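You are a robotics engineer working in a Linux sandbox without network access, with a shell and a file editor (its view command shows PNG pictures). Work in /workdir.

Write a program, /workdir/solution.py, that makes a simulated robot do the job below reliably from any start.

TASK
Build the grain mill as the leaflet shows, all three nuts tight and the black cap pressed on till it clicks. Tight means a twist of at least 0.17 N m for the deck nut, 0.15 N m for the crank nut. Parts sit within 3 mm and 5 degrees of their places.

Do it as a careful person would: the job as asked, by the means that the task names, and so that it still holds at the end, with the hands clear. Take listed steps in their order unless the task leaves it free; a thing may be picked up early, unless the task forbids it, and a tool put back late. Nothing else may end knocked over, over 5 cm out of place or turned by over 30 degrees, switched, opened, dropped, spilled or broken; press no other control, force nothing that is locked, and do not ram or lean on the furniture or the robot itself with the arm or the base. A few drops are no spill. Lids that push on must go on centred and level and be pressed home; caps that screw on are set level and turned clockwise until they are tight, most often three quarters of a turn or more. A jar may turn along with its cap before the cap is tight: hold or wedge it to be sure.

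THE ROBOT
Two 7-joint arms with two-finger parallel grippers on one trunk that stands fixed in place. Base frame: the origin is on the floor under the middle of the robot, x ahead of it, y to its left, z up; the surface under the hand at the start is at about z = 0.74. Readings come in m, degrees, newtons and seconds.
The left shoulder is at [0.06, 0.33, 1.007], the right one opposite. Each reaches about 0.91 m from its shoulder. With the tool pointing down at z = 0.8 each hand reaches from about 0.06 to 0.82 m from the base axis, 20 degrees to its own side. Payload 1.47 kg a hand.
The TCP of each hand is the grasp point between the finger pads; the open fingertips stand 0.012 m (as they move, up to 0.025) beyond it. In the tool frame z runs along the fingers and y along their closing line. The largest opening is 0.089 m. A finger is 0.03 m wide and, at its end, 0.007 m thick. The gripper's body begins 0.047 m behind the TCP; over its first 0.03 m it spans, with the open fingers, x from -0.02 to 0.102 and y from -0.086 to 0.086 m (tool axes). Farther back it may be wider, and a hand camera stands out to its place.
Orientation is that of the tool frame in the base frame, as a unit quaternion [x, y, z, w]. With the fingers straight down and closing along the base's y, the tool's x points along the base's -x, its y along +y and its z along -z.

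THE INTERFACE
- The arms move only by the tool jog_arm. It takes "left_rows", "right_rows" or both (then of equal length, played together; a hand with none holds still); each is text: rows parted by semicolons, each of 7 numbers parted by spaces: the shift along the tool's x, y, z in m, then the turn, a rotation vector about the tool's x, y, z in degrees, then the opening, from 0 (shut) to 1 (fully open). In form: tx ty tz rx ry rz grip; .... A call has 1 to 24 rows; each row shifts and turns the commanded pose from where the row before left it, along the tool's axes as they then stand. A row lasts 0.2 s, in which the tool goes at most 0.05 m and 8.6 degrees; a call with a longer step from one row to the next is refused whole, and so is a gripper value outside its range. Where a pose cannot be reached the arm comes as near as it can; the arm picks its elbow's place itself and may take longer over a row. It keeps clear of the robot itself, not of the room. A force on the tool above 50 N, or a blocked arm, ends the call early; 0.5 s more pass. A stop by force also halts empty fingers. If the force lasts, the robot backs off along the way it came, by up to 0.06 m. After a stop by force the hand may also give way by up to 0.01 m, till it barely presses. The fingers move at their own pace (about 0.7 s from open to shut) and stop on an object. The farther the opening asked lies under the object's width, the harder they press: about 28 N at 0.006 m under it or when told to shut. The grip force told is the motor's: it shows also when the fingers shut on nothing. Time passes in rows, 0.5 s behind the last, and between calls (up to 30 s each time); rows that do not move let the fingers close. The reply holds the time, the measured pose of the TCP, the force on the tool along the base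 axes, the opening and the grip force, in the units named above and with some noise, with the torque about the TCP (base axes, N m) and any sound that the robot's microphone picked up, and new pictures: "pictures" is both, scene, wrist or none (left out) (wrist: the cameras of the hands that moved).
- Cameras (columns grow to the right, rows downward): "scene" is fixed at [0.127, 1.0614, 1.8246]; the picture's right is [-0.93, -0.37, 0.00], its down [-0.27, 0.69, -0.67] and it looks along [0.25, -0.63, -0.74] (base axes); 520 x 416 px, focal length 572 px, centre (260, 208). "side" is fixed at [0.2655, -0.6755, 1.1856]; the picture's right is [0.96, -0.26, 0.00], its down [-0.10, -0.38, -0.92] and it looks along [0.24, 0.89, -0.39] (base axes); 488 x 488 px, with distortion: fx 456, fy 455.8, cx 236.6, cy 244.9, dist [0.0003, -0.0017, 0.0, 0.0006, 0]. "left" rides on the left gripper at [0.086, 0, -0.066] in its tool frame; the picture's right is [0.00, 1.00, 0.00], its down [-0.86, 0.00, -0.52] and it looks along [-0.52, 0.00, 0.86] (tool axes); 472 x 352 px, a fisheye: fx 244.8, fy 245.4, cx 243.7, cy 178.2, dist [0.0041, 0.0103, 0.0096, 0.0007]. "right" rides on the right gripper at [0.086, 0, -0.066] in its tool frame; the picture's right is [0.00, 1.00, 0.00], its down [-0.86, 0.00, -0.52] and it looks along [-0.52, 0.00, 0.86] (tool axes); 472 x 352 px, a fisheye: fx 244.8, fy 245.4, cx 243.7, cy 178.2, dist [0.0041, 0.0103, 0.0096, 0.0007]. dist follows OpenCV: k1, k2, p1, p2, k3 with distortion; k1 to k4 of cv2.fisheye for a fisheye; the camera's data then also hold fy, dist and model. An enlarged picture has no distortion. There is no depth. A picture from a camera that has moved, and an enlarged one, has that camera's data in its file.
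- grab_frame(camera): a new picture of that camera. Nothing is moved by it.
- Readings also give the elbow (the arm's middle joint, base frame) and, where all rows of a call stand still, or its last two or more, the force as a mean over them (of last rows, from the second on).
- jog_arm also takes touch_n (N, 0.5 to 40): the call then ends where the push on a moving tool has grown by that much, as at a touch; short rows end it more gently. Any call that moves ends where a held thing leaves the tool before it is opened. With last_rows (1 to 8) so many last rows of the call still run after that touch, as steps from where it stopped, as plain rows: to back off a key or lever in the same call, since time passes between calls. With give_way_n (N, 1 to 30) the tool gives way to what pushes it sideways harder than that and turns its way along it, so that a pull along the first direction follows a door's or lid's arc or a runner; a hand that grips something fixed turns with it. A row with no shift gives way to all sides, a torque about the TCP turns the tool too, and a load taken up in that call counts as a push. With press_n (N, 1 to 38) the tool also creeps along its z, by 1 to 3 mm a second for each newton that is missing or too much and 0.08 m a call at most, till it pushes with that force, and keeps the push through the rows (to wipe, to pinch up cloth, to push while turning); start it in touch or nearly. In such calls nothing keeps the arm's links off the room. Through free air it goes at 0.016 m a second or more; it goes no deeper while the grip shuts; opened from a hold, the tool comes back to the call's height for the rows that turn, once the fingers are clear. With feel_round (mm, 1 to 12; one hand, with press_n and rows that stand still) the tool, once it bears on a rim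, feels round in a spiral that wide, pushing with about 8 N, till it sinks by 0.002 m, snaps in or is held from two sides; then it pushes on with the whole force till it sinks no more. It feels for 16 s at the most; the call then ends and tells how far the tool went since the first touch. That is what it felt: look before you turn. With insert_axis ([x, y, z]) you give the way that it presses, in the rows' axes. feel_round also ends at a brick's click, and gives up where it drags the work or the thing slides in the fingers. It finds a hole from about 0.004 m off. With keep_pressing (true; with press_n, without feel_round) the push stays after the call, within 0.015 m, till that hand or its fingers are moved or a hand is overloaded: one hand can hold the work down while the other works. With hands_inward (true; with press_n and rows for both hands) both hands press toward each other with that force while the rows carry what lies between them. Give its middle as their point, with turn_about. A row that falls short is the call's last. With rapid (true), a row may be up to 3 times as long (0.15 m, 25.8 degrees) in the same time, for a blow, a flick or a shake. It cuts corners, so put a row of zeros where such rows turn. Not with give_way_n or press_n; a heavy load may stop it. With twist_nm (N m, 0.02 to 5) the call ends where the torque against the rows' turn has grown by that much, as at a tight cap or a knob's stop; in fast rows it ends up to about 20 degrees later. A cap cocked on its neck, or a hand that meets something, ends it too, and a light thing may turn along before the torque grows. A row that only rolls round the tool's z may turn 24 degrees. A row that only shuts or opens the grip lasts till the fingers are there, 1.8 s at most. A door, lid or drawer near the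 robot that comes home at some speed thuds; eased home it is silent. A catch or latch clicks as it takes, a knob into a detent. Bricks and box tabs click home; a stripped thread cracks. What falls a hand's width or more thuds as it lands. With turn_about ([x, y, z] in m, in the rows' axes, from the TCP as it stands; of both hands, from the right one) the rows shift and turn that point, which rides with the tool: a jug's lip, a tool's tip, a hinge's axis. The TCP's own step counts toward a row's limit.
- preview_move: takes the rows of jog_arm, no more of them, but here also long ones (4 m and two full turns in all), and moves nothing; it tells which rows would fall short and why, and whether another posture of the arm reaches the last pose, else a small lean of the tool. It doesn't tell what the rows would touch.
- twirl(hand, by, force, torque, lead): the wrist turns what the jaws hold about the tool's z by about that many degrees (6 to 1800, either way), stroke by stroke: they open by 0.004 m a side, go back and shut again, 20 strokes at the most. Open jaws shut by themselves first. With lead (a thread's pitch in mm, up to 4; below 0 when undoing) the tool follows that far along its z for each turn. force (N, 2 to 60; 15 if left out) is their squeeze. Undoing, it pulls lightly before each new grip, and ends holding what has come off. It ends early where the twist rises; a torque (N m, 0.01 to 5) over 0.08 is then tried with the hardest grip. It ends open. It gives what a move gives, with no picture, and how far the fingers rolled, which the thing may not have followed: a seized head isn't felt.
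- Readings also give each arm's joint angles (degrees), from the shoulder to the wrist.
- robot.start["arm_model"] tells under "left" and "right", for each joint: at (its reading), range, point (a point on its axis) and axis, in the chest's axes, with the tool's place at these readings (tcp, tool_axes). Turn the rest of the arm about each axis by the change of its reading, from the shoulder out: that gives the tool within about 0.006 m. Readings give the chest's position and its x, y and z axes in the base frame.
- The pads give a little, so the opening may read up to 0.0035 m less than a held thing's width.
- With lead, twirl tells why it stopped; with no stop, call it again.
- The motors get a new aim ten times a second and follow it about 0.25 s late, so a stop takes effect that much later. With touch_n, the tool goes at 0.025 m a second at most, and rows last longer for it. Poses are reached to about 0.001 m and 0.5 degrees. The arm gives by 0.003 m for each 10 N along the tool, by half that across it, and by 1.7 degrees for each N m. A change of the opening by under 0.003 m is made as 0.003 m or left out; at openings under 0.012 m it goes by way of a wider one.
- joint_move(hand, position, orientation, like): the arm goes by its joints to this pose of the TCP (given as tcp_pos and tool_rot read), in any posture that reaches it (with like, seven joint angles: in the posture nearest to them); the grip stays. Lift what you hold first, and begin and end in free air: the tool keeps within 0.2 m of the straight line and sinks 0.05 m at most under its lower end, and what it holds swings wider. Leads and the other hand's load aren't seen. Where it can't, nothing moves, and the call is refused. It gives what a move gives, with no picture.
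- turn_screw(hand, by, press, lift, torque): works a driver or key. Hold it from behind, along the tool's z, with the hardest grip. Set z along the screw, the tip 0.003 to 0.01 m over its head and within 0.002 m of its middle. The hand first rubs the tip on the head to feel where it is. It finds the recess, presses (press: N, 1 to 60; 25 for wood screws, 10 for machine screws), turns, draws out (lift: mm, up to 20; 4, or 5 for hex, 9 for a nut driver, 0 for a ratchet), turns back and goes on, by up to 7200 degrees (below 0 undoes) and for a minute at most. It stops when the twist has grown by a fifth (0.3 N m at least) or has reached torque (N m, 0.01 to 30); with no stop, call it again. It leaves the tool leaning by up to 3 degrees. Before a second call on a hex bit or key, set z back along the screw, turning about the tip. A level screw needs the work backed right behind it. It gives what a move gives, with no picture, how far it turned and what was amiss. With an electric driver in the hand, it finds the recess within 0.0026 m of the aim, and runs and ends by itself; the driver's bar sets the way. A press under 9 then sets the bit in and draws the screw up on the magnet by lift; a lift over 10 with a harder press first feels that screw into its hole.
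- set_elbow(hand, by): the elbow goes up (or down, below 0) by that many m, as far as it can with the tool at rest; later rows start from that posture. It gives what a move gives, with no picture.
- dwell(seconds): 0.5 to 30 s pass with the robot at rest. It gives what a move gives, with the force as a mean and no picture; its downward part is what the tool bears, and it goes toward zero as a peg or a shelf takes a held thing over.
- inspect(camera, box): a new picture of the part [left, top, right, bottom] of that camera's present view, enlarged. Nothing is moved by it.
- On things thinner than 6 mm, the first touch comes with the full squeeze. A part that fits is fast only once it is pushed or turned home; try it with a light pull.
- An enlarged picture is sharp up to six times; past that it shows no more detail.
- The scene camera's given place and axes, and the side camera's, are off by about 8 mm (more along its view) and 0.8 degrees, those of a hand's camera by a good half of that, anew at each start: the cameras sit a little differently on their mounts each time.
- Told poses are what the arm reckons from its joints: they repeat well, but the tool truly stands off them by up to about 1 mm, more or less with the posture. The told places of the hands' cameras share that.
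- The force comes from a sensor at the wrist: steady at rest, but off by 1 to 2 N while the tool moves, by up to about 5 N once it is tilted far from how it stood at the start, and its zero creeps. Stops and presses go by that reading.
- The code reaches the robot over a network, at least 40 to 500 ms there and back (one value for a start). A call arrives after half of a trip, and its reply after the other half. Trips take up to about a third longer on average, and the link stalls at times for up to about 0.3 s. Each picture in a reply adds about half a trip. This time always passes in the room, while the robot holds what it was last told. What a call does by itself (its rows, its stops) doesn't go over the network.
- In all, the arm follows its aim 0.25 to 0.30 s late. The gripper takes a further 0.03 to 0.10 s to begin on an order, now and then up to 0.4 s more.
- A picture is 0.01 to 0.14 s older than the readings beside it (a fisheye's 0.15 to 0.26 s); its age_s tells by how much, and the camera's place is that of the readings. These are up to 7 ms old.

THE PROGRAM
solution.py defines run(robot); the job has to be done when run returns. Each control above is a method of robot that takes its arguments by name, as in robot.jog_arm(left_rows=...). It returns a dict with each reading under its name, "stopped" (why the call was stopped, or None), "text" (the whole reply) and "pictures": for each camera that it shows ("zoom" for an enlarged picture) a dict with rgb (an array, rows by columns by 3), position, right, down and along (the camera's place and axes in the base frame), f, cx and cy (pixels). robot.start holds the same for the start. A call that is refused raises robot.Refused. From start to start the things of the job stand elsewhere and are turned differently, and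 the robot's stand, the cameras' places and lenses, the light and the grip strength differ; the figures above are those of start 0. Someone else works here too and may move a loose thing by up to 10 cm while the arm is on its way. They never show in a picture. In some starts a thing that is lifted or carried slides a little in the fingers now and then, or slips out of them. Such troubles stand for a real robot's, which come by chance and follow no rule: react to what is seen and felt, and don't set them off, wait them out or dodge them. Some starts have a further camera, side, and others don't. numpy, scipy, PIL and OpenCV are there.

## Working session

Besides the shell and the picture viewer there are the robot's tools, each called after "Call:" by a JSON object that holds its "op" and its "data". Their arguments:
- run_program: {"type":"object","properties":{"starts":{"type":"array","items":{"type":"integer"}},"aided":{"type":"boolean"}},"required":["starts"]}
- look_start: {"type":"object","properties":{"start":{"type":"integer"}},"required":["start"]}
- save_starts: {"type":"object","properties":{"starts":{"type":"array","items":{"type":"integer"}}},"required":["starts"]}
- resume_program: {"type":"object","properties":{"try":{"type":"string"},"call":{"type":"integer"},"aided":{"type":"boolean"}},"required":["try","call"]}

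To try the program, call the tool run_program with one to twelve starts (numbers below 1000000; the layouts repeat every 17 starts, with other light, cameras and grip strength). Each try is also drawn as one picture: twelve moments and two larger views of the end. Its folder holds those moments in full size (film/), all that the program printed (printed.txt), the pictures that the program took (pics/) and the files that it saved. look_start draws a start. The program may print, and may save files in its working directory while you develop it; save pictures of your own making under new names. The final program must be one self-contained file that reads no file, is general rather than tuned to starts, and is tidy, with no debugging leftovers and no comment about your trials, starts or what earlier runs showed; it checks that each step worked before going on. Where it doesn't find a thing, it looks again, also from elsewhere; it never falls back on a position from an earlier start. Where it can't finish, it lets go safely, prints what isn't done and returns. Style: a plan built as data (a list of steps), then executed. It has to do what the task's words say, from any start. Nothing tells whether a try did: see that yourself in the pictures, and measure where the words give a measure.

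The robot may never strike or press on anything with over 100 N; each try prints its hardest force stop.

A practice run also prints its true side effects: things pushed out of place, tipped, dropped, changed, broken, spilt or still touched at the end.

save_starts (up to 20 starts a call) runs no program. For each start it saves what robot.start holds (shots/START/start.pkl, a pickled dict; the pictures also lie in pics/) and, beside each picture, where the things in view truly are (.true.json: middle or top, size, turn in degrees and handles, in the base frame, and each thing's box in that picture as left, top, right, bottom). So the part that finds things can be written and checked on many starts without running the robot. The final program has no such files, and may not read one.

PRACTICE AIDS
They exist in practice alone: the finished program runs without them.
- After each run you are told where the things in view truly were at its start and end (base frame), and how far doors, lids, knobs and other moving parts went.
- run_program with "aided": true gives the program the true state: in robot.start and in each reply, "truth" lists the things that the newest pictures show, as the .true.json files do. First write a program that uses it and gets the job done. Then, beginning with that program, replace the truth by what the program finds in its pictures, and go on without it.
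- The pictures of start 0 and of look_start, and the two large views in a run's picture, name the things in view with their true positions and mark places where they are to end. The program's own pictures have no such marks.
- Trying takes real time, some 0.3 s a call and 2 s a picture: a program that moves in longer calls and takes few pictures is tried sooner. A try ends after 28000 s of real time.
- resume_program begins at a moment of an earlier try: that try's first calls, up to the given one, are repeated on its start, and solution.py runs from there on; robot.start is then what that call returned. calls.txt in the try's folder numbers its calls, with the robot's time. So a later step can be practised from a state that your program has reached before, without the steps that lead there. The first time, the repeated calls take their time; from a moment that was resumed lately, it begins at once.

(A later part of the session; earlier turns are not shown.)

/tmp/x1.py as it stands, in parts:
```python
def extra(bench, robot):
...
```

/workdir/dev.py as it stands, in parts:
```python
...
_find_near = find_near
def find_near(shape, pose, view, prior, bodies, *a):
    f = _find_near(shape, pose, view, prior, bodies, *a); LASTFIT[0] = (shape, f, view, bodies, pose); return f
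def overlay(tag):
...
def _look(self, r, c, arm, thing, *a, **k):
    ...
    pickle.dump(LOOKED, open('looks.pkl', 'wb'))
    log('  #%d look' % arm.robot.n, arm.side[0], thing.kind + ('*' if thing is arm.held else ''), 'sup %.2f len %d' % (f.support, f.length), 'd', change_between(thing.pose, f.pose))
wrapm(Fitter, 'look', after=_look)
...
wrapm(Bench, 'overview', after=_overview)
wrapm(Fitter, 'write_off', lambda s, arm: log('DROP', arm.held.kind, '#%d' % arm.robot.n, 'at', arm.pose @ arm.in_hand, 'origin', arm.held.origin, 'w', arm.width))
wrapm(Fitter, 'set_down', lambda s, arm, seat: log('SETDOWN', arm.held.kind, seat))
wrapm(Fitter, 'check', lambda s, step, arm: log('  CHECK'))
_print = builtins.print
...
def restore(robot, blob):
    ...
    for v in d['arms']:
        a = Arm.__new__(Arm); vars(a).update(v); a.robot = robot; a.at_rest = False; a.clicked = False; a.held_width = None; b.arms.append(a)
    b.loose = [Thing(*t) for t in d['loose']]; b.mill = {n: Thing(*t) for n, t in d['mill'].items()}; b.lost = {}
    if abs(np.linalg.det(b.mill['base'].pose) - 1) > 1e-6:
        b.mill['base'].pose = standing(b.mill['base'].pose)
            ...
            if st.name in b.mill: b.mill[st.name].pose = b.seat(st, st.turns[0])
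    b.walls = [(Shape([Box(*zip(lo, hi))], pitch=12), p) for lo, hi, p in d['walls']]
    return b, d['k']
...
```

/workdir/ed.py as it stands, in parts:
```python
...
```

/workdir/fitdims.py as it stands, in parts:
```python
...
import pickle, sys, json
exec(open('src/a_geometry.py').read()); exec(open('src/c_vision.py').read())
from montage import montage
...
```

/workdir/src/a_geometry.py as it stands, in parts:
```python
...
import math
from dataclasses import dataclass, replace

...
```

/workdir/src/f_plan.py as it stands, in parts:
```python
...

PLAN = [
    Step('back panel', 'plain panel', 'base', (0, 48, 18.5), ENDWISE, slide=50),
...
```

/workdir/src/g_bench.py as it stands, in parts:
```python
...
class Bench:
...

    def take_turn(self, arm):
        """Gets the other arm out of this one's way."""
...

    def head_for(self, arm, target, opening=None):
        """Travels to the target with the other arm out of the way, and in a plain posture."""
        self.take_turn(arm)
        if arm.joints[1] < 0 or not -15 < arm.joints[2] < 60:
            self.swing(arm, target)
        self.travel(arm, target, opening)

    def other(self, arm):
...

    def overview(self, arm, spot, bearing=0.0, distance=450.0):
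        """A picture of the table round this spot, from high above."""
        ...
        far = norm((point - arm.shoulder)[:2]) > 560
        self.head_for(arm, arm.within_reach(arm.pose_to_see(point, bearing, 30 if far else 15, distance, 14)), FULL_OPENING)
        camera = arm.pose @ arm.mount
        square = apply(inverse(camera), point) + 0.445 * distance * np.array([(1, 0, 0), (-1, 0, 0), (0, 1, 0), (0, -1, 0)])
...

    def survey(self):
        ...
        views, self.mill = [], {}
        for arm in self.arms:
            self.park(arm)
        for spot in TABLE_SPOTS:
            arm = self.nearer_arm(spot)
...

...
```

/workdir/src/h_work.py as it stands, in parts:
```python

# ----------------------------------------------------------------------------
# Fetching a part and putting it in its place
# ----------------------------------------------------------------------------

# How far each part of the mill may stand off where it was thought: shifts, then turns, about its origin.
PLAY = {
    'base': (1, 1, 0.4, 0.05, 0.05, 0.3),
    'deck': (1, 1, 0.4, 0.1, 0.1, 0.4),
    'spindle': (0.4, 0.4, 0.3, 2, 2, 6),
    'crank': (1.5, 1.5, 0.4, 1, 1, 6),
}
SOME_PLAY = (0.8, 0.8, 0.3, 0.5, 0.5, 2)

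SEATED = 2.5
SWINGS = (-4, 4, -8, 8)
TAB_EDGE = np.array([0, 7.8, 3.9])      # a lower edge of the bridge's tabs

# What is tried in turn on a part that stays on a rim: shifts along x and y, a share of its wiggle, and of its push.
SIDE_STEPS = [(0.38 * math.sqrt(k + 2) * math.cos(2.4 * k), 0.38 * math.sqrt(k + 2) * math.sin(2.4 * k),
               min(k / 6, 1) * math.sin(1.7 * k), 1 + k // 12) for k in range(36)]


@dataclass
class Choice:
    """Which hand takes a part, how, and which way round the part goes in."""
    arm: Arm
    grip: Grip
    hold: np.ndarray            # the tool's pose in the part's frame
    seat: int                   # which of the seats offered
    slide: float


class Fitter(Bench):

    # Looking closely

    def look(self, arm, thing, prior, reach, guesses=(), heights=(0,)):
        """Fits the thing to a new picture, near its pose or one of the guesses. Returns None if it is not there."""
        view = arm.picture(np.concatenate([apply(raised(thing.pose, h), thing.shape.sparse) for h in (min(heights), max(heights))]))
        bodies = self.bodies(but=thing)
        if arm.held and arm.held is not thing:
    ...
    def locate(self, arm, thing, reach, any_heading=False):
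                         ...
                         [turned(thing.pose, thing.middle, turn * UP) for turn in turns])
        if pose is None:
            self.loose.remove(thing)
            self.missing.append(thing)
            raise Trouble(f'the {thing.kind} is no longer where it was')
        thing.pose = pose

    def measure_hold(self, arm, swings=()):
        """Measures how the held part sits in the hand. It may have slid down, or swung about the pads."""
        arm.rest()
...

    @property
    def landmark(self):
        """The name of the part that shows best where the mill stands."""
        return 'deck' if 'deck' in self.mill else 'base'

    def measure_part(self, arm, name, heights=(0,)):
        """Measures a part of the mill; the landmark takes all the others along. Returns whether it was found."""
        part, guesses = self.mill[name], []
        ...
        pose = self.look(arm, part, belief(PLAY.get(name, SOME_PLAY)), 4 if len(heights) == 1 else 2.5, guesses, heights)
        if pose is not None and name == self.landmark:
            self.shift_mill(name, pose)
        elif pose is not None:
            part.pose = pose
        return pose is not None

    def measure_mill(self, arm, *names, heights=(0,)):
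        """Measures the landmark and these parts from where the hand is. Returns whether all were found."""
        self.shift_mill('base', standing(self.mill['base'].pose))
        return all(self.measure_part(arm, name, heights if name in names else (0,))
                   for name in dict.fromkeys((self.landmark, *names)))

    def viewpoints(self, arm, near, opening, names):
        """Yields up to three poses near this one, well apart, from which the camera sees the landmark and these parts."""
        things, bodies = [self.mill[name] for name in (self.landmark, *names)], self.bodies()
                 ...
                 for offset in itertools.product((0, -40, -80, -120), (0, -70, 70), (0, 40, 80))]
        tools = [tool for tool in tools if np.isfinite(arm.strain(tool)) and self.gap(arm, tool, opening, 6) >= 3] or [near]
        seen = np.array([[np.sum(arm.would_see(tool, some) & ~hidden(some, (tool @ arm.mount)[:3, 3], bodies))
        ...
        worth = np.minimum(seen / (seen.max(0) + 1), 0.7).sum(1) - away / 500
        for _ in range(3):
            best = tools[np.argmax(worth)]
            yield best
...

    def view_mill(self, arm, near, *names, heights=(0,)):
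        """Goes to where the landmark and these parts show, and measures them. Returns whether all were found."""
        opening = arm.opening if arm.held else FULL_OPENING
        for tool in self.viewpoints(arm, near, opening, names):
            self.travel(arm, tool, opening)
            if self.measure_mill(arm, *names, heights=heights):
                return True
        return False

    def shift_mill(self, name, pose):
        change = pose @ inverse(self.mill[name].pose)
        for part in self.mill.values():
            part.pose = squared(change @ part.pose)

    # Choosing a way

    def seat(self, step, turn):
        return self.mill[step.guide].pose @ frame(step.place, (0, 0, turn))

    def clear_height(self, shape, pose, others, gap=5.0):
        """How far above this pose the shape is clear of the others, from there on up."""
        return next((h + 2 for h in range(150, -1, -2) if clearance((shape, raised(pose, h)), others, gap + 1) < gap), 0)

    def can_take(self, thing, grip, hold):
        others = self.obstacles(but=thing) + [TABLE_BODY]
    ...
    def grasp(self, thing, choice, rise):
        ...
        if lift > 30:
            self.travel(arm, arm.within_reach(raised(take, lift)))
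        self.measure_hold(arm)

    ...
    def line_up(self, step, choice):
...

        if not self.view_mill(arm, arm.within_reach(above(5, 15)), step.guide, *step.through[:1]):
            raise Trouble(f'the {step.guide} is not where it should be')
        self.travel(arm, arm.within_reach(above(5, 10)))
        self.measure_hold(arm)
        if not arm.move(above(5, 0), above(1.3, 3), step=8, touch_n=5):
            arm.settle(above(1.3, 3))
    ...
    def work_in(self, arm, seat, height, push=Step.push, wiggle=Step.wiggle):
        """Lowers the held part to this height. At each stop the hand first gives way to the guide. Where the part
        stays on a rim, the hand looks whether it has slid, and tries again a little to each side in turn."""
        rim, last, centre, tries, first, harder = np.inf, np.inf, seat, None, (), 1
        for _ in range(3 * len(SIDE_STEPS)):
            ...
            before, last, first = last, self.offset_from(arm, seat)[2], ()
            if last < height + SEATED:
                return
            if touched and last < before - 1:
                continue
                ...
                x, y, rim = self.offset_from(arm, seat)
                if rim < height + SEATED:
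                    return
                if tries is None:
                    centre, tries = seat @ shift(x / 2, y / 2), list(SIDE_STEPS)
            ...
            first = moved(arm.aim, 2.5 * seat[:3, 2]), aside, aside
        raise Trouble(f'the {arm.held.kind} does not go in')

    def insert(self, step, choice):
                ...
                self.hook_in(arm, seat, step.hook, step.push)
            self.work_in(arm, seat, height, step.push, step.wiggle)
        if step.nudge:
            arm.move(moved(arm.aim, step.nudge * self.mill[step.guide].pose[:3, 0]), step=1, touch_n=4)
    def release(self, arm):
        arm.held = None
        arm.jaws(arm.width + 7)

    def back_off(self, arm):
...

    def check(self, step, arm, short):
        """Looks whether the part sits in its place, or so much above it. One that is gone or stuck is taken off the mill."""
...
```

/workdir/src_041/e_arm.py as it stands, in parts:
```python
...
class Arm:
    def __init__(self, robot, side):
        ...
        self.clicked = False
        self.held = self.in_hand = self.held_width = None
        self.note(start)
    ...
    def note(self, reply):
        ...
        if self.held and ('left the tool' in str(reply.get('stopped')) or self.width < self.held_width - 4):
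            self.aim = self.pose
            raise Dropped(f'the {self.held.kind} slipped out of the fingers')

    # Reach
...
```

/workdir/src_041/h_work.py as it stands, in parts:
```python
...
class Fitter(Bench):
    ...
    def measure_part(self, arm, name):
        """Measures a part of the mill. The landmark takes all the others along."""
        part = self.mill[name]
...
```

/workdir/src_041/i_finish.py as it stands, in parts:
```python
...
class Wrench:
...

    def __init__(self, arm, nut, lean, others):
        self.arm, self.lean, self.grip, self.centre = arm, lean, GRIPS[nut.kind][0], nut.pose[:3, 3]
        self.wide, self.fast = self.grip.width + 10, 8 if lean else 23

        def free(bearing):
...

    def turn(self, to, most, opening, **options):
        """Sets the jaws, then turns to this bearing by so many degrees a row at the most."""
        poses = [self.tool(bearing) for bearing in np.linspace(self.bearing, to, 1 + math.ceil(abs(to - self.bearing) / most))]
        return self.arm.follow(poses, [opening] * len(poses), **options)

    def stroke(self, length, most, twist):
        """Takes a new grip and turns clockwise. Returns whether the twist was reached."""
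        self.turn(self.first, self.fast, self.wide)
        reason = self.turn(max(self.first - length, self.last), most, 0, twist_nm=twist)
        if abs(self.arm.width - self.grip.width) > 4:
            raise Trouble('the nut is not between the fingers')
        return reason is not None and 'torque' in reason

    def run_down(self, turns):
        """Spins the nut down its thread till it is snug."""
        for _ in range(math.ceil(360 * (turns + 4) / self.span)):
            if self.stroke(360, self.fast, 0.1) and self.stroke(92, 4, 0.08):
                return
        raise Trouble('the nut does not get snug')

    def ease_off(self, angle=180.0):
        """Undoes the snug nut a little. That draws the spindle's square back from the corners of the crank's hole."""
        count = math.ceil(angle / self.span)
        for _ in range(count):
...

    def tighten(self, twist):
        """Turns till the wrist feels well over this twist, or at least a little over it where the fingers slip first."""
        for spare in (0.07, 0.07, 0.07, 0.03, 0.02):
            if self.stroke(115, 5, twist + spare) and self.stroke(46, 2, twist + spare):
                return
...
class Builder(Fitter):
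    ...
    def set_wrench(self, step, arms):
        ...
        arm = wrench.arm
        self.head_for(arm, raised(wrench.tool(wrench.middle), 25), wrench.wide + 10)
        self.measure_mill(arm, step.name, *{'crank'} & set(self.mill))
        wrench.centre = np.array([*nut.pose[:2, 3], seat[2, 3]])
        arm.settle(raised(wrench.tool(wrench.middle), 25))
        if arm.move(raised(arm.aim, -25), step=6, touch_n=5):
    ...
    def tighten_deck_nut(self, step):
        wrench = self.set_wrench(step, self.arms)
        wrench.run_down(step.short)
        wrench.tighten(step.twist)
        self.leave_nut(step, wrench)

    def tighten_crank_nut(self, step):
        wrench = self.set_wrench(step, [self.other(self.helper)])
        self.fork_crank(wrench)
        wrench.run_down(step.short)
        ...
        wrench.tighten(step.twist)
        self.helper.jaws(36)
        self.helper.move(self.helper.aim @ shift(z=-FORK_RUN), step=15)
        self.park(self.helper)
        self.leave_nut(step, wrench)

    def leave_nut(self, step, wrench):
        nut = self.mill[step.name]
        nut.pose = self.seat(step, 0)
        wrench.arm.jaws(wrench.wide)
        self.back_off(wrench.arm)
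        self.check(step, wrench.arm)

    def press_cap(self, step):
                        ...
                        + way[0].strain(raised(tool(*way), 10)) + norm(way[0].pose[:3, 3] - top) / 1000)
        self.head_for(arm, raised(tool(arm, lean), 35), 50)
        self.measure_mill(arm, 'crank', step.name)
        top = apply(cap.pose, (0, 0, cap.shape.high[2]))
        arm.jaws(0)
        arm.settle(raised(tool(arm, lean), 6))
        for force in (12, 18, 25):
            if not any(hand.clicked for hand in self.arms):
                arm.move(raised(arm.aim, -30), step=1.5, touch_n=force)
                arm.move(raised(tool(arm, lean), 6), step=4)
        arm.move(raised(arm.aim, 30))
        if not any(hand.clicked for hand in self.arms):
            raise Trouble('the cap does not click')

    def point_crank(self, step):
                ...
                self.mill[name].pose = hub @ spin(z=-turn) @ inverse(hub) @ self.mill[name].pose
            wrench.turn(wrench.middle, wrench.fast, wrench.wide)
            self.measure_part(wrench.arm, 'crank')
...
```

```bash
cd /workdir && python - <<'E'
from ed import *
p='src/h_work.py'
between(p,'    def check(self',None,'''    def check(self, step, short):
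        """Looks whether the part sits in its place, or so far above it. One that is gone or stuck is taken off the mill."""
        part, level = self.mill[step.name], self.seat(step, 0)[2, 3]
        arm = min(self.arms, key=lambda arm: norm(arm.pose[:3, 3] - part.middle))
        part.pose = raised(part.pose, level - part.pose[2, 3])
        self.take_turn(arm)
        try:
            self.view_mill(arm, raised(arm.pose, 20), step.name, heights=np.arange(0, step.slide + 12, 2.0))
        except NotSeen as not_seen:
            if not_seen.name == step.name:
                self.missing.append(self.mill.pop(step.name))
            raise
        if part.pose[2, 3] - self.seat(step, 0)[2, 3] > short + SEATED:
            if not step.finish:
                self.loose.append(self.mill.pop(step.name))
            raise Trouble(f'the {step.name} is not all the way down')

    def place(self, step):
        """Fetches the step's part and puts it in its place."""
        step = replace(step, turns=self.turns(step))
        if not self.stock(step.kind):
            self.search(step.kind)
        things = self.stock(step.kind)
        thing = next((thing for thing in things if not thing.fallen and self.choose(thing, self.seats(step), step.slide)), None)
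        if not thing:
            thing = things[0]
            self.relay(step, thing)
        choice = self.fetch(thing, self.seats(step), step.slide)
        arm = choice.arm
        try:
            self.insert(step, choice)
        except Dropped:
            if norm(self.offset_from(arm, self.seat(step, 0))[:2]) > 4:
                raise
        self.release(arm)
        thing.pose, self.mill[step.name] = self.seats(step)[0], thing
        self.back_off(arm)

    def fit(self, step):
        """Does a step of the leaflet, or what is left of it."""
        if step.name not in self.mill:
            self.place(step)
        self.check(step, step.short)
        if step.finish:
            getattr(self, step.finish)(step)
            self.check(step, 0)
        if step.name == 'deck':
            self.landmark = step.name

    # After a trouble

    def write_off(self, arm):
        """Notes that the part has fallen. It is sought where it came from first, if the hand is still there."""
        thing = arm.dropped
        thing.pose = arm.pose @ arm.in_hand
        if norm((thing.pose - thing.origin)[:2, 3]) < 10:
            thing.pose = thing.origin
            self.loose.append(thing)
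        else:
            self.missing.append(thing)
        self.release(arm)

    def clear_hands(self):
        """Leaves both hands empty, open and clear of everything."""
        for arm in self.arms:
            arm.aim = arm.pose
            if arm.dropped:
                self.write_off(arm)
            elif arm.held:
                self.back_off(arm)
                self.set_down(arm, arm.held.origin)
            elif arm.opening < max(arm.width - 2, 15):
                arm.jaws(arm.width + 8)
            if self.gap(arm, arm.pose, arm.opening, 12) < 8:
                self.back_off(arm)
''')
sub(p,'''        arm.held = None
        arm.jaws(arm.width + 7)
''','''        arm.held = arm.dropped = None
        arm.jaws(arm.held_width + 7)
''',
'''    @property
    def landmark(self):
        """The name of the part that shows best where the mill stands."""
        return 'deck' if 'deck' in self.mill else 'base'

''','',
'''class Fitter(Bench):
''','''class NotSeen(Trouble):
    def __init__(self, name):
        super().__init__(f'the {name} is not where it should be')
        self.name = name


class Fitter(Bench):
    landmark = 'base'           # the part that shows best where the mill stands
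''',
'''swung about the pads."""''','''swung about the pads. Returns
        whether it was found."""''',
'''        if pose is None:
            raise Trouble(f'the {part.kind} is not in the hand as it should be')
        part.pose, arm.in_hand = pose, inverse(arm.pose) @ pose
''','''        if pose is not None:
            part.pose, arm.in_hand = pose, inverse(arm.pose) @ pose
        return pose is not None

    def confirm_hold(self, arm):
        if not self.measure_hold(arm) and not self.measure_hold(arm, SWINGS):
            raise Trouble(f'the {arm.held.kind} is not in the hand as it should be')
''',
'''takes all the others along. Returns whether it was found."""''','''takes all the others along."""''',
'''        if pose is not None and name == self.landmark:
            self.shift_mill(name, pose)
        elif pose is not None:
            part.pose = pose
        return pose is not None
''','''        if pose is None:
            raise NotSeen(name)
        if name == self.landmark:
            self.shift_mill(name, pose)
        part.pose = pose
''',
'''raised(take, lift)))
        self.measure_hold(arm)''','''raised(take, lift)))
        self.confirm_hold(arm)''',
'''        if not self.view_mill(arm, arm.within_reach(above(5, 15)), step.guide, *step.through[:1]):
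            raise Trouble(f'the {step.guide} is not where it should be')
        self.travel(arm, arm.within_reach(above(5, 10)))
        self.measure_hold(arm)
''','''        self.view_mill(arm, above(5, 15), step.guide, *step.through[:1])
        self.travel(arm, arm.within_reach(above(5, 10)))
        self.confirm_hold(arm)
''',
'''tries again a little to each side in turn."""''','''tries again a little to each side in turn.
        Returns whether it went in."""''',
'''            if last < height + SEATED:
                return
''','''            if last < height + SEATED:
                return True
''',
'''                if rim < height + SEATED:
                    return
''','''                if rim < height + SEATED:
                    return True
''',
'''        raise Trouble(f'the {arm.held.kind} does not go in')
''','''        return False
''',
'''            self.work_in(arm, seat, height, step.push, step.wiggle)
''','''            if not self.work_in(arm, seat, height, step.push, step.wiggle):
                raise Trouble(f'the {step.name} does not go in')
''',
"    'crank': (1.5,","    'ring burr': (0.8, 0.8, 0.3, 0.5, 0.5, 0.01),\n    'crank': (1.5,",
"SOME_PLAY = (0.8, 0.8, 0.3, 0.5, 0.5, 2)","SOME_PLAY = (0.8, 0.8, 0.3, 0.5, 0.5, 1)",
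'''        """Yields up to three poses near this one, well apart, from which the camera sees the landmark and these parts."""''',
'''        """Yields poses near this one, well apart and the best first, from which the camera sees the landmark and these parts."""''',
'''        for _ in range(3):
            best = tools''','''        while True:
            best = tools''')
between(p,'    def measure_mill(self','    def viewpoints','')
between(p,'    def view_mill(self','    def shift_mill','''    def view_mill(self, arm, near, *names, heights=(0,)):
        """Goes to where the landmark and these parts show, and measures them; from elsewhere if one is not seen."""
        opening = arm.opening if arm.held else FULL_OPENING
        for spare, tool in zip((2, 1, 0), self.viewpoints(arm, arm.within_reach(near), opening, names)):
            self.travel(arm, tool, opening)
            self.shift_mill('base', standing(self.mill['base'].pose))
            try:
                for name in dict.fromkeys((self.landmark, *names)):
                    self.measure_part(arm, name, heights if name in names else (0,))
                return
            except NotSeen as not_seen:
                if not spare:
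                    raise
                if not_seen.name == 'base':
                    self.find_base(arm)

    def find_base(self, arm):
        """Seeks the base from high above, in case it was moved."""
        view = self.overview(arm, self.mill['base'].middle[:2])
        seen = [sighting for sighting in sightings('base', view, paint_masks(view)) if sighting.score > 0.3]
        if seen:
            self.shift_mill('base', standing(max(seen, key=lambda sighting: sighting.score).pose))

''')
sub('src/g_bench.py',
'''        self.head_for(arm, arm.within_reach(arm.pose_to_see(point, bearing, 30 if far else 15, distance, 14)), FULL_OPENING)
''','''        self.head_for(arm, arm.within_reach(arm.pose_to_see(point, 0, 30 if far else 15, distance, 14)), arm.widest)
''','def overview(self, arm, spot, bearing=0.0, distance=450.0):','def overview(self, arm, spot, distance=450.0):')
sub('src/e_arm.py',
'self.held = self.in_hand = self.held_width = None','self.held = self.dropped = self.in_hand = self.held_width = None',
'''            self.aim = self.pose
            raise Dropped(f'the {self.held.kind} slipped out of the fingers')
''','''            self.aim, self.dropped, self.held = self.pose, self.held, None
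            raise Dropped(f'the {self.dropped.kind} slipped out of the fingers')

    @property
    def widest(self):
        """The opening that leaves the camera the best view without letting go of anything."""
        return self.opening if self.held else FULL_OPENING
''')
sub(p,'''        opening = arm.opening if arm.held else FULL_OPENING
        for spare, tool in zip((2, 1, 0), self.viewpoints(arm, arm.within_reach(near), opening, names)):
            self.travel(arm, tool, opening)
''','''        for spare, tool in zip((2, 1, 0), self.viewpoints(arm, arm.within_reach(near), names)):
            self.travel(arm, tool, arm.widest)
''','def viewpoints(self, arm, near, opening, names):','def viewpoints(self, arm, near, names):','self.gap(arm, tool, opening, 6) >= 3','self.gap(arm, tool, arm.widest, 6) >= 3')

p='src/i_finish.py'
sub(p,'''    def __init__(self, arm, nut, lean, others):
        self.arm, self.lean, self.grip, self.centre = arm, lean, GRIPS[nut.kind][0], nut.pose[:3, 3]
''','''    def __init__(self, arm, nut, lean, others):
        self.arm, self.lean, self.grip, self.centre = arm, lean, GRIPS[nut.kind][0], nut.pose[:3, 3]
        self.press = 0.0        # how far the hand bears down on the nut while it turns it
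''')
between(p,'    def turn(self, to','    def tighten(self','''    def turn(self, to, most, opening, **options):
        """Sets the jaws, then turns to this bearing by so many degrees a row at the most."""
        bearings = np.linspace(self.bearing, to, 1 + math.ceil(abs(to - self.bearing) / most))
        poses = [raised(self.tool(bearing), 0 if opening else -self.press) for bearing in bearings]
        poses = [self.arm.aim] + poses[:1] * (self.press > 0) + poses
        return self.arm.follow(poses, [opening] * len(poses), **options)

    def stroke(self, length, most, twist):
        """Takes a new grip and turns clockwise. Returns whether the twist was reached."""
        self.turn(self.first, self.fast, self.wide)
        reason = self.turn(max(self.first - length, self.last), most, 0, twist_nm=twist)
        if abs(self.arm.width - self.grip.width) > 4:
            raise Trouble('the nut is not between the fingers')
        return reason is not None and 'torque' in reason

    def run_down(self, turns):
        """Spins the nut down its thread till it is snug."""
        for _ in range(math.ceil(360 * (turns + 4) / self.span)):
            if self.stroke(360, self.fast, 0.1) and self.stroke(83, 4, 0.08):
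                return
        raise Trouble('the nut does not get snug')

''')
sub(p,'self.stroke(115, 5, twist + spare) and self.stroke(46, 2, twist + spare)','self.stroke(104, 5, twist + spare) and self.stroke(41, 2, twist + spare)',
'''        self.head_for(arm, raised(wrench.tool(wrench.middle), 25), wrench.wide + 10)
        self.measure_mill(arm, step.name, *{'crank'} & set(self.mill))
        wrench.centre = np.array([*nut.pose[:2, 3], seat[2, 3]])
''','''        self.get_ready(arm, wrench.tool(wrench.middle))
        self.view_mill(arm, raised(wrench.tool(wrench.middle), 40), step.name, *{'crank'} & set(self.mill))
        wrench.centre = np.array([*nut.pose[:2, 3], self.seat(step, 0)[2, 3]])
        self.travel(arm, raised(wrench.tool(wrench.middle), 25), wrench.wide + 10)
''',
'''        wrench.tighten(step.twist)
        self.leave_nut(step, wrench)

    def tighten_crank_nut(self, step):
''','''        wrench.tighten(step.twist)
        self.let_off(wrench)

    def tighten_crank_nut(self, step):
        """Bearing down on the nut keeps the spindle still, and so square in the crank's hole."""
''',
'''        wrench.run_down(step.short)
        wrench.ease_off()
''','''        wrench.press = 2.5
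        wrench.run_down(step.short)
''',
'''        self.helper.jaws(36)
        self.helper.move(self.helper.aim @ shift(z=-FORK_RUN), step=15)
        self.park(self.helper)
        self.leave_nut(step, wrench)

    def leave_nut(self, step, wrench):
        nut = self.mill[step.name]
        nut.pose = self.seat(step, 0)
        wrench.arm.jaws(wrench.wide)
        self.back_off(wrench.arm)
        self.check(step, wrench.arm)
''','''        self.let_off(wrench)
        self.helper.jaws(36)
        self.helper.move(self.helper.aim @ shift(z=-FORK_RUN), step=15)
        self.park(self.helper)

    def let_off(self, wrench):
        wrench.arm.jaws(wrench.wide)
        self.back_off(wrench.arm)
''',
'''        self.head_for(arm, raised(tool(arm, lean), 35), 50)
        self.measure_mill(arm, 'crank', step.name)
        top = apply(cap.pose, (0, 0, cap.shape.high[2]))
        arm.jaws(0)
        arm.settle(raised(tool(arm, lean), 6))
        for force in (12, 18, 25):
            if not any(hand.clicked for hand in self.arms):
                arm.move(raised(arm.aim, -30), step=1.5, touch_n=force)
                arm.move(raised(tool(arm, lean), 6), step=4)
        arm.move(raised(arm.aim, 30))
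        if not any(hand.clicked for hand in self.arms):
            raise Trouble('the cap does not click')
''','''        self.get_ready(arm, tool(arm, lean))
        self.view_mill(arm, raised(tool(arm, lean), 35), step.name)
        top = apply(cap.pose, (0, 0, cap.shape.high[2]))
        self.travel(arm, raised(tool(arm, lean), 20))
        arm.jaws(0)
        arm.settle(raised(tool(arm, lean), 6))
        for force in (12, 18, 25, 32):
            arm.move(raised(arm.aim, -30), step=1.5, touch_n=force)
            arm.move(raised(tool(arm, lean), 6), step=4)
            if any(hand.clicked for hand in self.arms):
                return arm.move(raised(arm.aim, 30))
        raise Trouble('the cap does not click')
''',
'''            wrench.turn(wrench.middle, wrench.fast, wrench.wide)
            self.measure_part(wrench.arm, 'crank')
        self.back_off(wrench.arm)
''','''            wrench.turn(wrench.middle, wrench.fast, wrench.wide)
            self.measure_part(wrench.arm, 'crank')
        self.let_off(wrench)
''')
sub('src/g_bench.py','''    def head_for(self, arm, target, opening=None):
        """Travels to the target with the other arm out of the way, and in a plain posture."""
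        self.take_turn(arm)
        if arm.joints[1] < 0 or not -15 < arm.joints[2] < 60:
            self.swing(arm, target)
        self.travel(arm, target, opening)
''','''    def get_ready(self, arm, target):
        """Gets the other arm out of the way, and this one into a plain posture for the target."""
        self.take_turn(arm)
        if arm.joints[1] < 0 or not -15 < arm.joints[2] < 60:
            self.swing(arm, target)

    def head_for(self, arm, target, opening=None):
        self.get_ready(arm, target)
        self.travel(arm, target, opening)
''')
sub('src/f_plan.py','PLAN = [','STEPS = [')
s=open('src/h_work.py').read().replace('PLAN','STEPS'); open('src/h_work.py','w').write(s)
open('src/j_run.py','w').write('''

# ----------------------------------------------------------------------------
# The whole job
# ----------------------------------------------------------------------------

TRIES = 7


@dataclass(frozen=True)
class Task:
    name: str
    action: Callable
    steps: tuple = ()


PLAN = [
    Task('find the parts', Builder.survey),
    Task('move the parts that the mill would shut in', Builder.bring_forward),
    *(Task(f'fit the {step.name}', Builder.fit, (step,)) for step in STEPS),
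    Task('point the crank as on the leaflet', Builder.point_crank, tuple(step for step in STEPS if step.name == 'crank nut')),
]
WITHDRAW = Task('take the hands clear', Builder.withdraw)


def carry_out(builder, task):
    """Does the task, starting afresh with empty hands after each trouble. Returns whether it is done."""
    for _ in range(TRIES):
        try:
            builder.clear_hands()
            task.action(builder, *task.steps)
            return True
        except Trouble as trouble:
            print(f'{task.name}: {trouble}')
    return False


def run(robot):
    builder = Builder(robot)
    undone = list(itertools.dropwhile(lambda task: carry_out(builder, task), PLAN))
    if not carry_out(builder, WITHDRAW):
        undone.append(WITHDRAW)
    print('Not done: ' + '; '.join(task.name for task in undone) if undone else 'The mill is built.')
''')
sub('src/a_geometry.py','from dataclasses import','from collections.abc import Callable\nfrom dataclasses import')
sub('src/g_bench.py','''    def take_turn(self, arm):''','''    def withdraw(self):
        for arm in self.arms:
            self.park(arm)

    def take_turn(self, arm):''','''        for arm in self.arms:
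            self.park(arm)
        for spot in''','''        self.withdraw()
        for spot in''')
E
grep -n "measure_mill\|self.lost\|PLAN\|loaded rack" src/*.py dev.py t_choose.py; cat t_choose.py
```

```text
src/j_run.py:17:PLAN = [
src/j_run.py:40:    undone = list(itertools.dropwhile(lambda task: carry_out(builder, task), PLAN))
dev.py:82:        for st in PLAN:
dev.py:92:        for k, step in list(enumerate(PLAN))[first:LAST]:
dev.py:95:        dump(bench, min(LAST, len(PLAN))); log('END', '#%d' % robot.n)
dev.py:96:        if LAST > 18: bench.point_crank(PLAN[15]); [bench.park(a) for a in bench.arms]; log('DONE', '#%d' % robot.n)
t_choose.py:15:    for st in PLAN:
from data import *
R={**pickle.load(open('fa.pkl','rb')),**pickle.load(open('fb.pkl','rb'))}
class FR: pass
def bench_of(n):
    r=FR(); r.start=pickle.load(open(f'shots/{n}/start.pkl','rb')); b=Builder(r)
    T=true_things(n); b.mill['base']=Thing(*next(t for t in T if t[0]=='base'))
    b.loose=[Thing(*t) for t in T if t[0] not in('base','deck nut')]
    b.adopt([Sighting(*c) for c in R[n]],{'deck nut':2,'cap':1,'crank nut':1})
    for s in shots(n,'survey'):
        v=view_of(s); b.walls+=leaflets(v,paint_masks(v))
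    return b
if __name__=='__main__':
  for n in map(int,sys.argv[1:]):
    b=bench_of(n); out=[]; t0=time.time()
    for st in PLAN:
        th=min((t for t in b.loose if t.kind==st.kind),key=lambda t:t.pose[0,3])
        st=replace(st,turns=b.turns(st))
        c=b.choose(th,b.seats(st),st.slide)
        out.append('%s%d%s%s'%(c.arm.side[0].upper(),round(180-tilt(c.hold)),'*' if c.grip.cost else '','/%d'%c.slide if c.slide else '') if c else 'FAIL:%s@%d,%d'%(st.name,*th.pose[:2,3]))
        b.loose.remove(th); th.pose=b.seat(st,st.turns[0]); b.mill[st.name]=th
    print(n,*out,'%.0fs'%(time.time()-t0),flush=True)
```

```bash
cd /workdir && python - <<'E'
from ed import *
p='src/h_work.py'
between(p,'    def viewpoints(self','    def view_mill','''    def viewpoints(self, arm, near, names):
        """Yields poses, well apart, from which the camera sees the landmark and these parts. Those near this one come first."""
        things, bodies = [self.mill[name] for name in (self.landmark, *names)], self.bodies()
        points = [apply(thing.pose, thing.shape.sparse[::len(thing.shape.sparse) // 100 + 1]) for thing in things]
        tools = [moved(near, apply(spin(z=bearing_of(near)), offset))
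                 for offset in itertools.product((0, -40, -80, -120), (0, -70, 70), (0, 40, 80))]
        tools += [arm.pose_to_see(things[-1].middle, arm.azimuth(things[-1].pose) + turn, 20, 240, 15) for turn in (-70, 0, 70)]
        tools = [tool for tool in tools if np.isfinite(arm.strain(tool)) and self.gap(arm, tool, arm.widest, 6) >= 3] or [near]

        def seen(tool, some):
            eye = (tool @ arm.mount)[:3, 3]
            return np.sum(arm.would_see(tool, some) & ~hidden(some, eye, bodies) & (norm(some - eye) < 400))

        counts = np.array([[seen(tool, some) for some in points] for tool in tools])
        away = np.array([norm(change_between(near, tool) * (1, 1, 1, 8, 8, 8)) for tool in tools])
        worth = np.minimum(counts / (counts.max(0) + 1), 0.6).sum(1) - np.minimum(away / 500, 0.5)
        while True:
            best = tools[np.argmax(worth)]
            yield best
            worth -= [norm(tool[:3, 3] - best[:3, 3]) < 60 for tool in tools]

''')
sub('t_choose.py','in PLAN','in STEPS')
sub('dev.py',
'''def find_near(shape, pose, view, prior, bodies, *a):
    f = _find_near(shape, pose, view, prior, bodies, *a); LASTFIT[0] = (shape, f, view, bodies, pose); return f''',
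'''def find_near(shape, poses, view, prior, bodies, *a):
    f = _find_near(shape, poses, view, prior, bodies, *a); LASTFIT[0] = (shape, f, view, bodies, poses[0]); return f''',
"change_between(thing.pose, f.pose))","change_between(pose, f.pose))",
"log('DROP', arm.held.kind, '#%d' % arm.robot.n, 'at', arm.pose @ arm.in_hand, 'origin', arm.held.origin,","log('DROP', arm.dropped.kind, '#%d' % arm.robot.n, 'at', arm.pose @ arm.in_hand, 'origin', arm.dropped.origin,",
"wrapm(Fitter, 'check', lambda s, step, arm: log('  CHECK'))","""wrapm(Fitter, 'check', after=lambda s, r, c, step, short: log('  CHECKED', step.name, (inverse(s.seat(step, 0)) @ s.mill[step.name].pose)))
wrapm(Fitter, 'hook_in', after=lambda s, r, c, arm, seat, *a: log('  #%d HOOKED' % arm.robot.n, s.offset_from(arm, seat), 'F', arm.force, r))
def yaws(s, tag):
    try: log('  YAWS', tag, *['%s %.1f' % (t['name'], t['yaw']) for t in s.arms[0].robot.grab_frame(camera='scene').get('truth', []) if t['name'] in ('square spindle', 'mill crank', 'copper hopper', 'cone burr')])
    except Exception as e: log('  YAWS', repr(e))
wrapm(Builder, 'fork_crank', after=lambda s, *a: yaws(s, 'forked'))
wrapm(Builder, 'tighten_crank_nut', after=lambda s, *a: yaws(s, 'tight'))""",
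"a.held_width = None; b.arms.append(a)","a.held_width = a.dropped = None; b.arms.append(a)",
"b.lost = {}","b.missing = []; b.landmark = 'deck' if 'deck' in b.mill else 'base'")
between('dev.py',"    if abs(np.linalg.det","    b.walls =","")
between('dev.py',"def run(robot):",None,'''def run(robot):
    robot = Counted(robot)
    if STATE: bench, first = restore(robot, STATE); first += 2
    else: bench, first = Builder(robot), 0
    try:
        for k, task in list(enumerate(PLAN))[first:LAST + 2]:
            if k > 1: dump(bench, k - 2)
            log('STEP', k - 2, task.name.replace('fit the ', '')[:15], '#%d' % robot.n, 'cpu %.0f' % time.process_time())
            if 'before' in globals(): before(bench, task)
            assert carry_out(bench, task), 'gave up'
            if k == 0: log('survey', len(bench.loose))
        dump(bench, LAST); log('END', '#%d' % robot.n)
        if 'extra' in globals(): extra(bench, robot)
    except Exception as e:
        log(traceback.format_exc()[-900:]); print('FAILED', repr(e)[:150])
    if LAST > 18: log('DONE', carry_out(bench, WITHDRAW), '#%d' % robot.n)
''')
E
cat > t_s8.py <<'E'
from t_deck import *
r='041_start8'; V=pickle.load(open(f'runs/{r}/views.pkl','rb')); ns=sorted(V)
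mounts={'l':V[ns[15]]['mount'],'r':V[ns[11]]['mount']}
print([ (n,V[n]['tool'][:3,3].round().tolist()) for n in ns][8:])
seen=[]
for n in ns[:8]:
    v=pic(r,n); m=paint_masks(v)
    for k in ('deck nut','sleeve'):
        for s in sightings(k,v,m):
            if s.score>.15: print(n,k,s.pose[:3,3].round(),round(s.score,2)); seen.append(s)
sl=max((s for s in seen if s.kind=='sleeve'),key=lambda s:s.score)
print([overlap((SHAPES['deck nut'],s.pose),(SHAPES['sleeve'],sl.pose)) for s in seen if s.kind=='deck nut'])
v=pic('041_start7',490); m=paint_masks(v)
for t in (0,90):
    t0=time.time()
    for s in sightings('deck nut',v,m,t): print(t,s.pose[:3,3].round(),round(heading(s.pose)),round(s.score,2))
    print(time.time()-t0)
s=max(sightings('deck nut',v,m,90),key=lambda s:s.score); v=pic('041_start7',494); th=Thing('deck nut',s.pose)
f=find_near(th.shape,[th.pose]+[turned(th.pose,th.middle,t*UP) for t in (-3,3,-8,8)],v,belief((8,8,.6,.1,.1,8),levelled(th.pose)),[],8,np.eye(3)[:,:2],(0,)); print(f.support,f.pose[:3,3],heading(f.pose))
E
python t_s8.py; python t_choose.py 0 7
```

```text
[(35, [609.0, 9.0, 989.0]), (38, [542.0, 44.0, 982.0]), (41, [588.0, -22.0, 982.0]), (44, [582.0, 53.0, 989.0]), (49, [585.0, 13.0, 988.0]), (52, [583.0, 88.0, 982.0]), (55, [543.0, 14.0, 982.0]), (58, [608.0, 54.0, 990.0]), (61, [424.0, 1.0, 1105.0]), (65, [721.0, -12.0, 851.0])]
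13 deck nut [728. -17. 740.] 0.37
13 deck nut [704. 207. 740.] 0.85
13 sleeve [721.  -1. 740.] 0.78
13 sleeve [702. 206. 740.] 0.68
17 deck nut [468.  91. 740.] 0.19
17 sleeve [468.  96. 740.] 0.22
29 deck nut [729.  10. 740.] 0.21
29 sleeve [716.   2. 740.] 0.63
[np.True_, np.False_, np.False_, np.True_]
0 [715. 173. 740.] 0 0.59
0 [517. -36. 740.] 0 0.2
0.11492633819580078
90 [716. 176. 751.] -127 0.72
90 [716. 176. 751.] -125 0.71
90 [709. 166. 751.] 55 0.71
90 [709. 166. 751.] 53 0.71
90 [518. -30. 751.] -93 0.26
90 [518. -30. 751.] -105 0.24
90 [517. -42. 751.] 87 0.25
90 [517. -30. 751.] -83 0.25
0.5064201354980469
0.4478207777732357 [715.6  175.19 750.87] -126.7115514443175Traceback (most recent call last):
  File "/workdir/t_choose.py", line 14, in <module>
    b=bench_of(n); out=[]; t0=time.time()
  File "/workdir/t_choose.py", line 8, in bench_of
    b.adopt([Sighting(*c) for c in R[n]],{'deck nut':2,'cap':1,'crank nut':1})
    ~~~~~~~^^^^^^^^^^^^^^^^^^^^^^^^^^^^^^^^^^^^^^^^^^^^^^^^^^^^^^^^^^^^^^^^^^^
  File "<string>", line 222, in adopt
KeyError: 'loaded rack'
```

```bash
cd /workdir && sed -i "s/for c in R\[n\]\]/for c in R[n] if c[0] in SHAPES]/" t_choose.py && cat >> t_s8.py <<'E'
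ims=[bgr(pic('041_start8',n).rgb)[::-1,::-1].copy() for n in ns[:8] if n in (13,17,26,29)]+[bgr(pic('041_start8',n).rgb)[::-1,::-1].copy() for n in ns[7:8]]
im=bgr(v.rgb).copy(); pts,_,_=visible_edges(th.shape,f.pose,v,[],500)
for p in v.project(apply(f.pose,pts)): cv2.circle(im,tuple(np.round(p).astype(int)),1,(0,255,255),-1)
cv2.imwrite('v/m.png',montage(ims+[im],3,(472,472))); print(ns[:8])
E
python t_s8.py | tail -1; python t_choose.py 0 7
```

```text
[5, 9, 13, 17, 21, 25, 29, 32]
0 L0 L0 L10 L0 L0 L0 R40 L0/12 L40/11 L0/6 L0 L30 R20 R20/13 L10 L0 L0 L0 7s
7 L0 L0 L20 L0 L0 R10 R40 R0/12 L40/11 R0/6 L0 L0 R0 L0/13 R0 R0 R10 R0 8s
```

View /workdir/v/m.png

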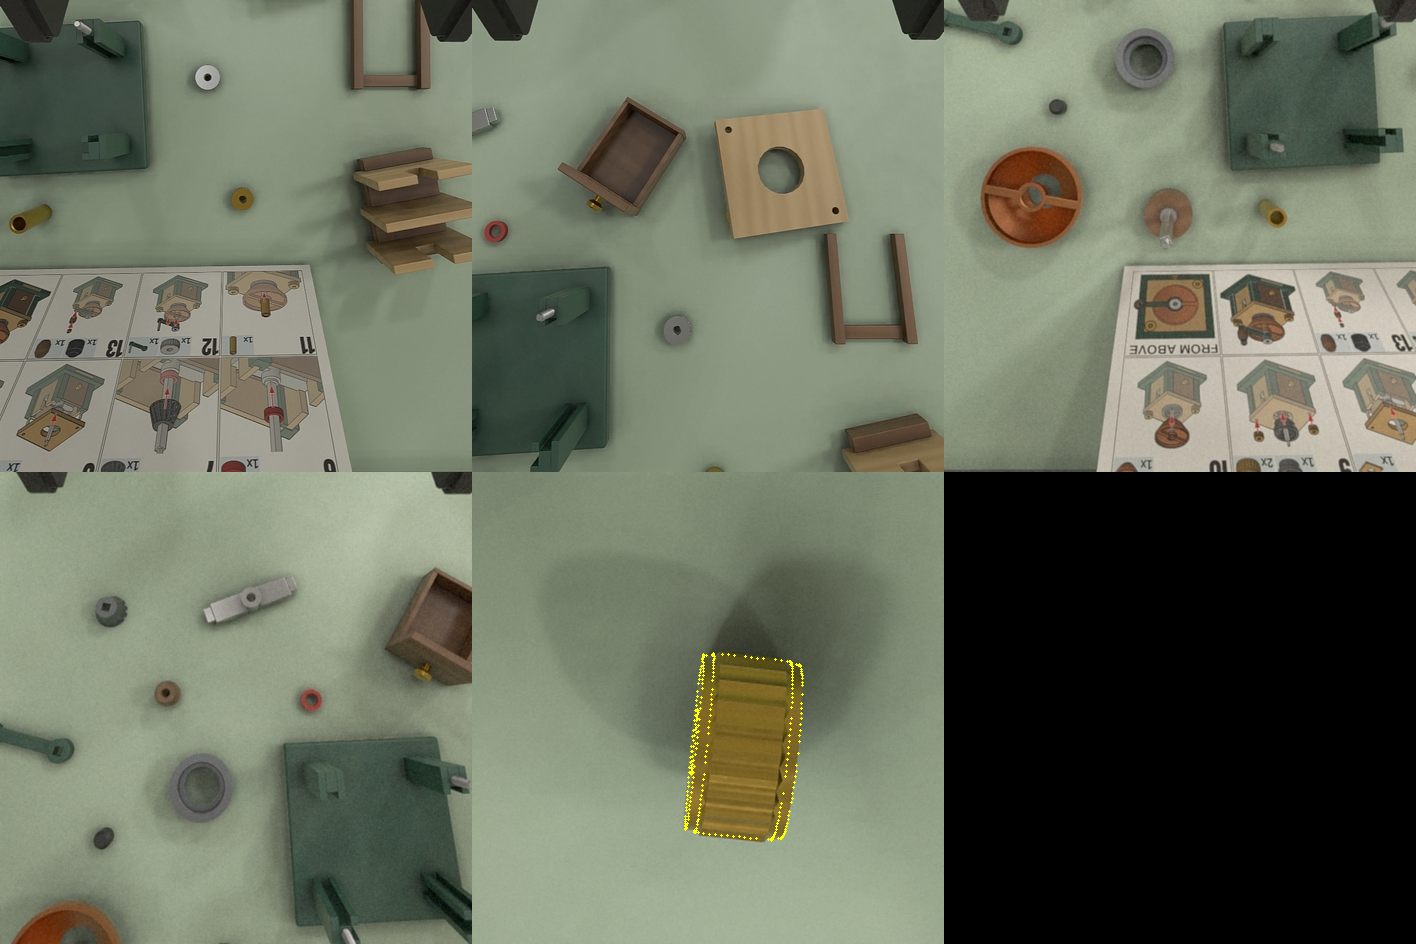

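```bash
cd /workdir && python - <<'E'
from t_deck import *
ims=[bgr(pic('041_start8',n).rgb)[::-1,::-1].copy() for n in (5,9,21,25)]+[cv2.imread(glob.glob('shots/8/pics/*scene.png')[0])]
cv2.imwrite('v/m.png',montage(ims,3,(472,472)))
R={**pickle.load(open('fa.pkl','rb')),**pickle.load(open('fb.pkl','rb'))}
print([(c[1][:2,3].round(),round(c[2],2)) for c in R[8] if c[0]=='deck nut'])
E
```

```text
[(array([727., -17.]), np.float64(0.37)), (array([704., 206.]), np.float64(0.86)), (array([469.,  90.]), np.float64(0.21)), (array([734.,  15.]), np.float64(0.23)), (array([461., 110.]), np.float64(0.12))]
```

View /workdir/v/m.png

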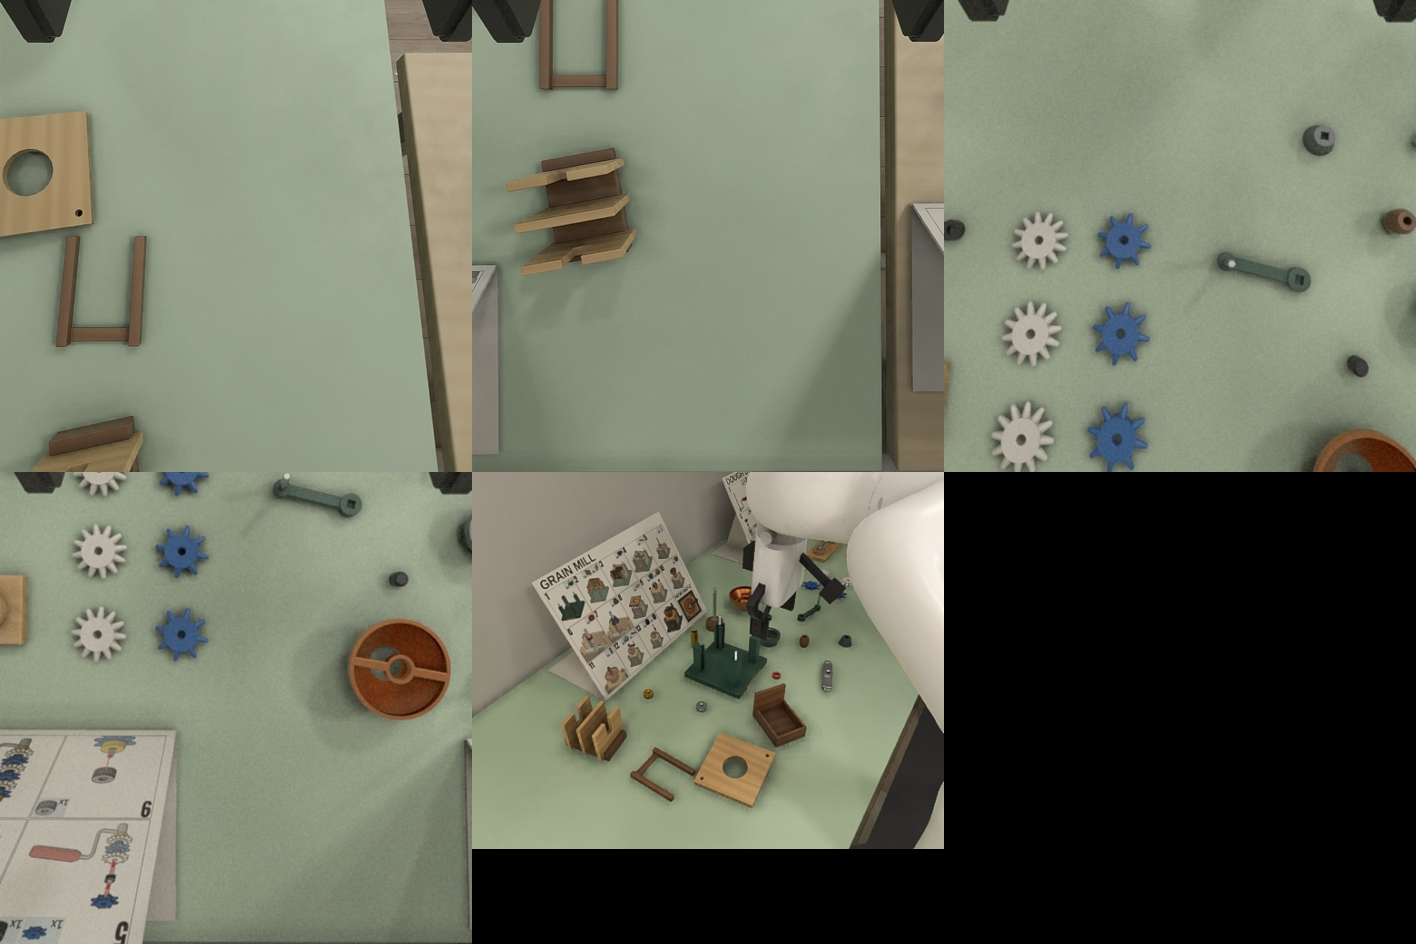

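```bash
cd /workdir && python - <<'E'
from data import *
for t in truth(8): print(t['name'],np.round(t['centre'],3))
R={**pickle.load(open('fa.pkl','rb')),**pickle.load(open('fb.pkl','rb'))}
for n in sorted(R):
    A=[]
    for c in sorted((c for c in R[n] if c[0]=='deck nut'),key=lambda c:-c[2]):
        if all(norm(c[1][:3,3]-a[1][:3,3])>15 for a in A): A.append(c)
    print(n,[(*c[1][:2,3].round().astype(int).tolist(),round(float(c[2]),2)) for c in A[:3]])
fs=sorted(glob.glob('shots/8/pics/*.png')); print(fs)
cv2.imwrite('v/m.png',montage([cv2.resize(cv2.imread(f),None,fx=1.4,fy=1.4) for f in fs],2,(730,600)))
E
```

```text
mill base [0.6  0.03 0.8 ]
notched side panel [0.67 0.36 0.78]
plain back panel [0.71 0.37 0.78]
notched side panel [0.74 0.37 0.78]
meal drawer [0.42 0.12 0.78]
spindle bridge [ 0.38 -0.08  0.75]
square spindle [ 0.72 -0.1   0.81]
gap ring [ 0.49 -0.02  0.74]
cone burr [ 0.4  -0.23  0.75]
bearing sleeve [ 0.72 -0.    0.77]
mill deck [0.43 0.28 0.75]
ring burr [ 0.57 -0.12  0.75]
copper hopper [ 0.7  -0.23  0.76]
mill crank [ 0.53 -0.3   0.77]
crank grip [ 0.48 -0.16  0.76]
deck nut [0.7  0.2  0.75]
0 [(506, 173, 0.91), (425, 98, 0.9), (658, -205, 0.38)]
1 [(687, 123, 0.79), (770, 404, 0.79), (536, 152, 0.46)]
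2 [(537, -181, 0.89), (312, -80, 0.37), (381, 48, 0.16)]
3 [(461, 169, 0.92), (325, 165, 0.81), (546, 63, 0.4)]
4 [(479, -142, 0.95), (487, 414, 0.85), (362, 5, 0.39)]
5 [(509, 150, 0.87), (441, 227, 0.81), (602, -124, 0.35)]
6 [(414, 200, 0.86), (361, 252, 0.83), (477, -4, 0.4)]
7 [(451, 115, 0.86), (710, 176, 0.78), (581, -82, 0.3)]
8 [(704, 206, 0.86), (727, -17, 0.37), (734, 15, 0.23)]
9 [(561, -123, 0.93), (506, 153, 0.92), (426, 25, 0.4)]
10 [(529, 129, 0.86), (516, -46, 0.83), (784, -21, 0.31)]
11 [(371, 189, 0.88), (364, 88, 0.87), (462, 88, 0.51)]
12 [(464, -106, 0.91), (482, 126, 0.91), (515, -166, 0.65)]
13 [(540, 184, 0.86), (530, 125, 0.86), (500, 26, 0.36)]
14 [(506, 54, 0.86), (739, 125, 0.85), (444, -116, 0.38)]
15 [(500, 144, 0.94), (416, 176, 0.91), (726, -25, 0.32)]
16 [(415, 38, 0.87), (445, -8, 0.84), (496, -140, 0.66)]
['shots/8/pics/000_left.png', 'shots/8/pics/000_right.png', 'shots/8/pics/000_scene.png', 'shots/8/pics/000_side.png']
```

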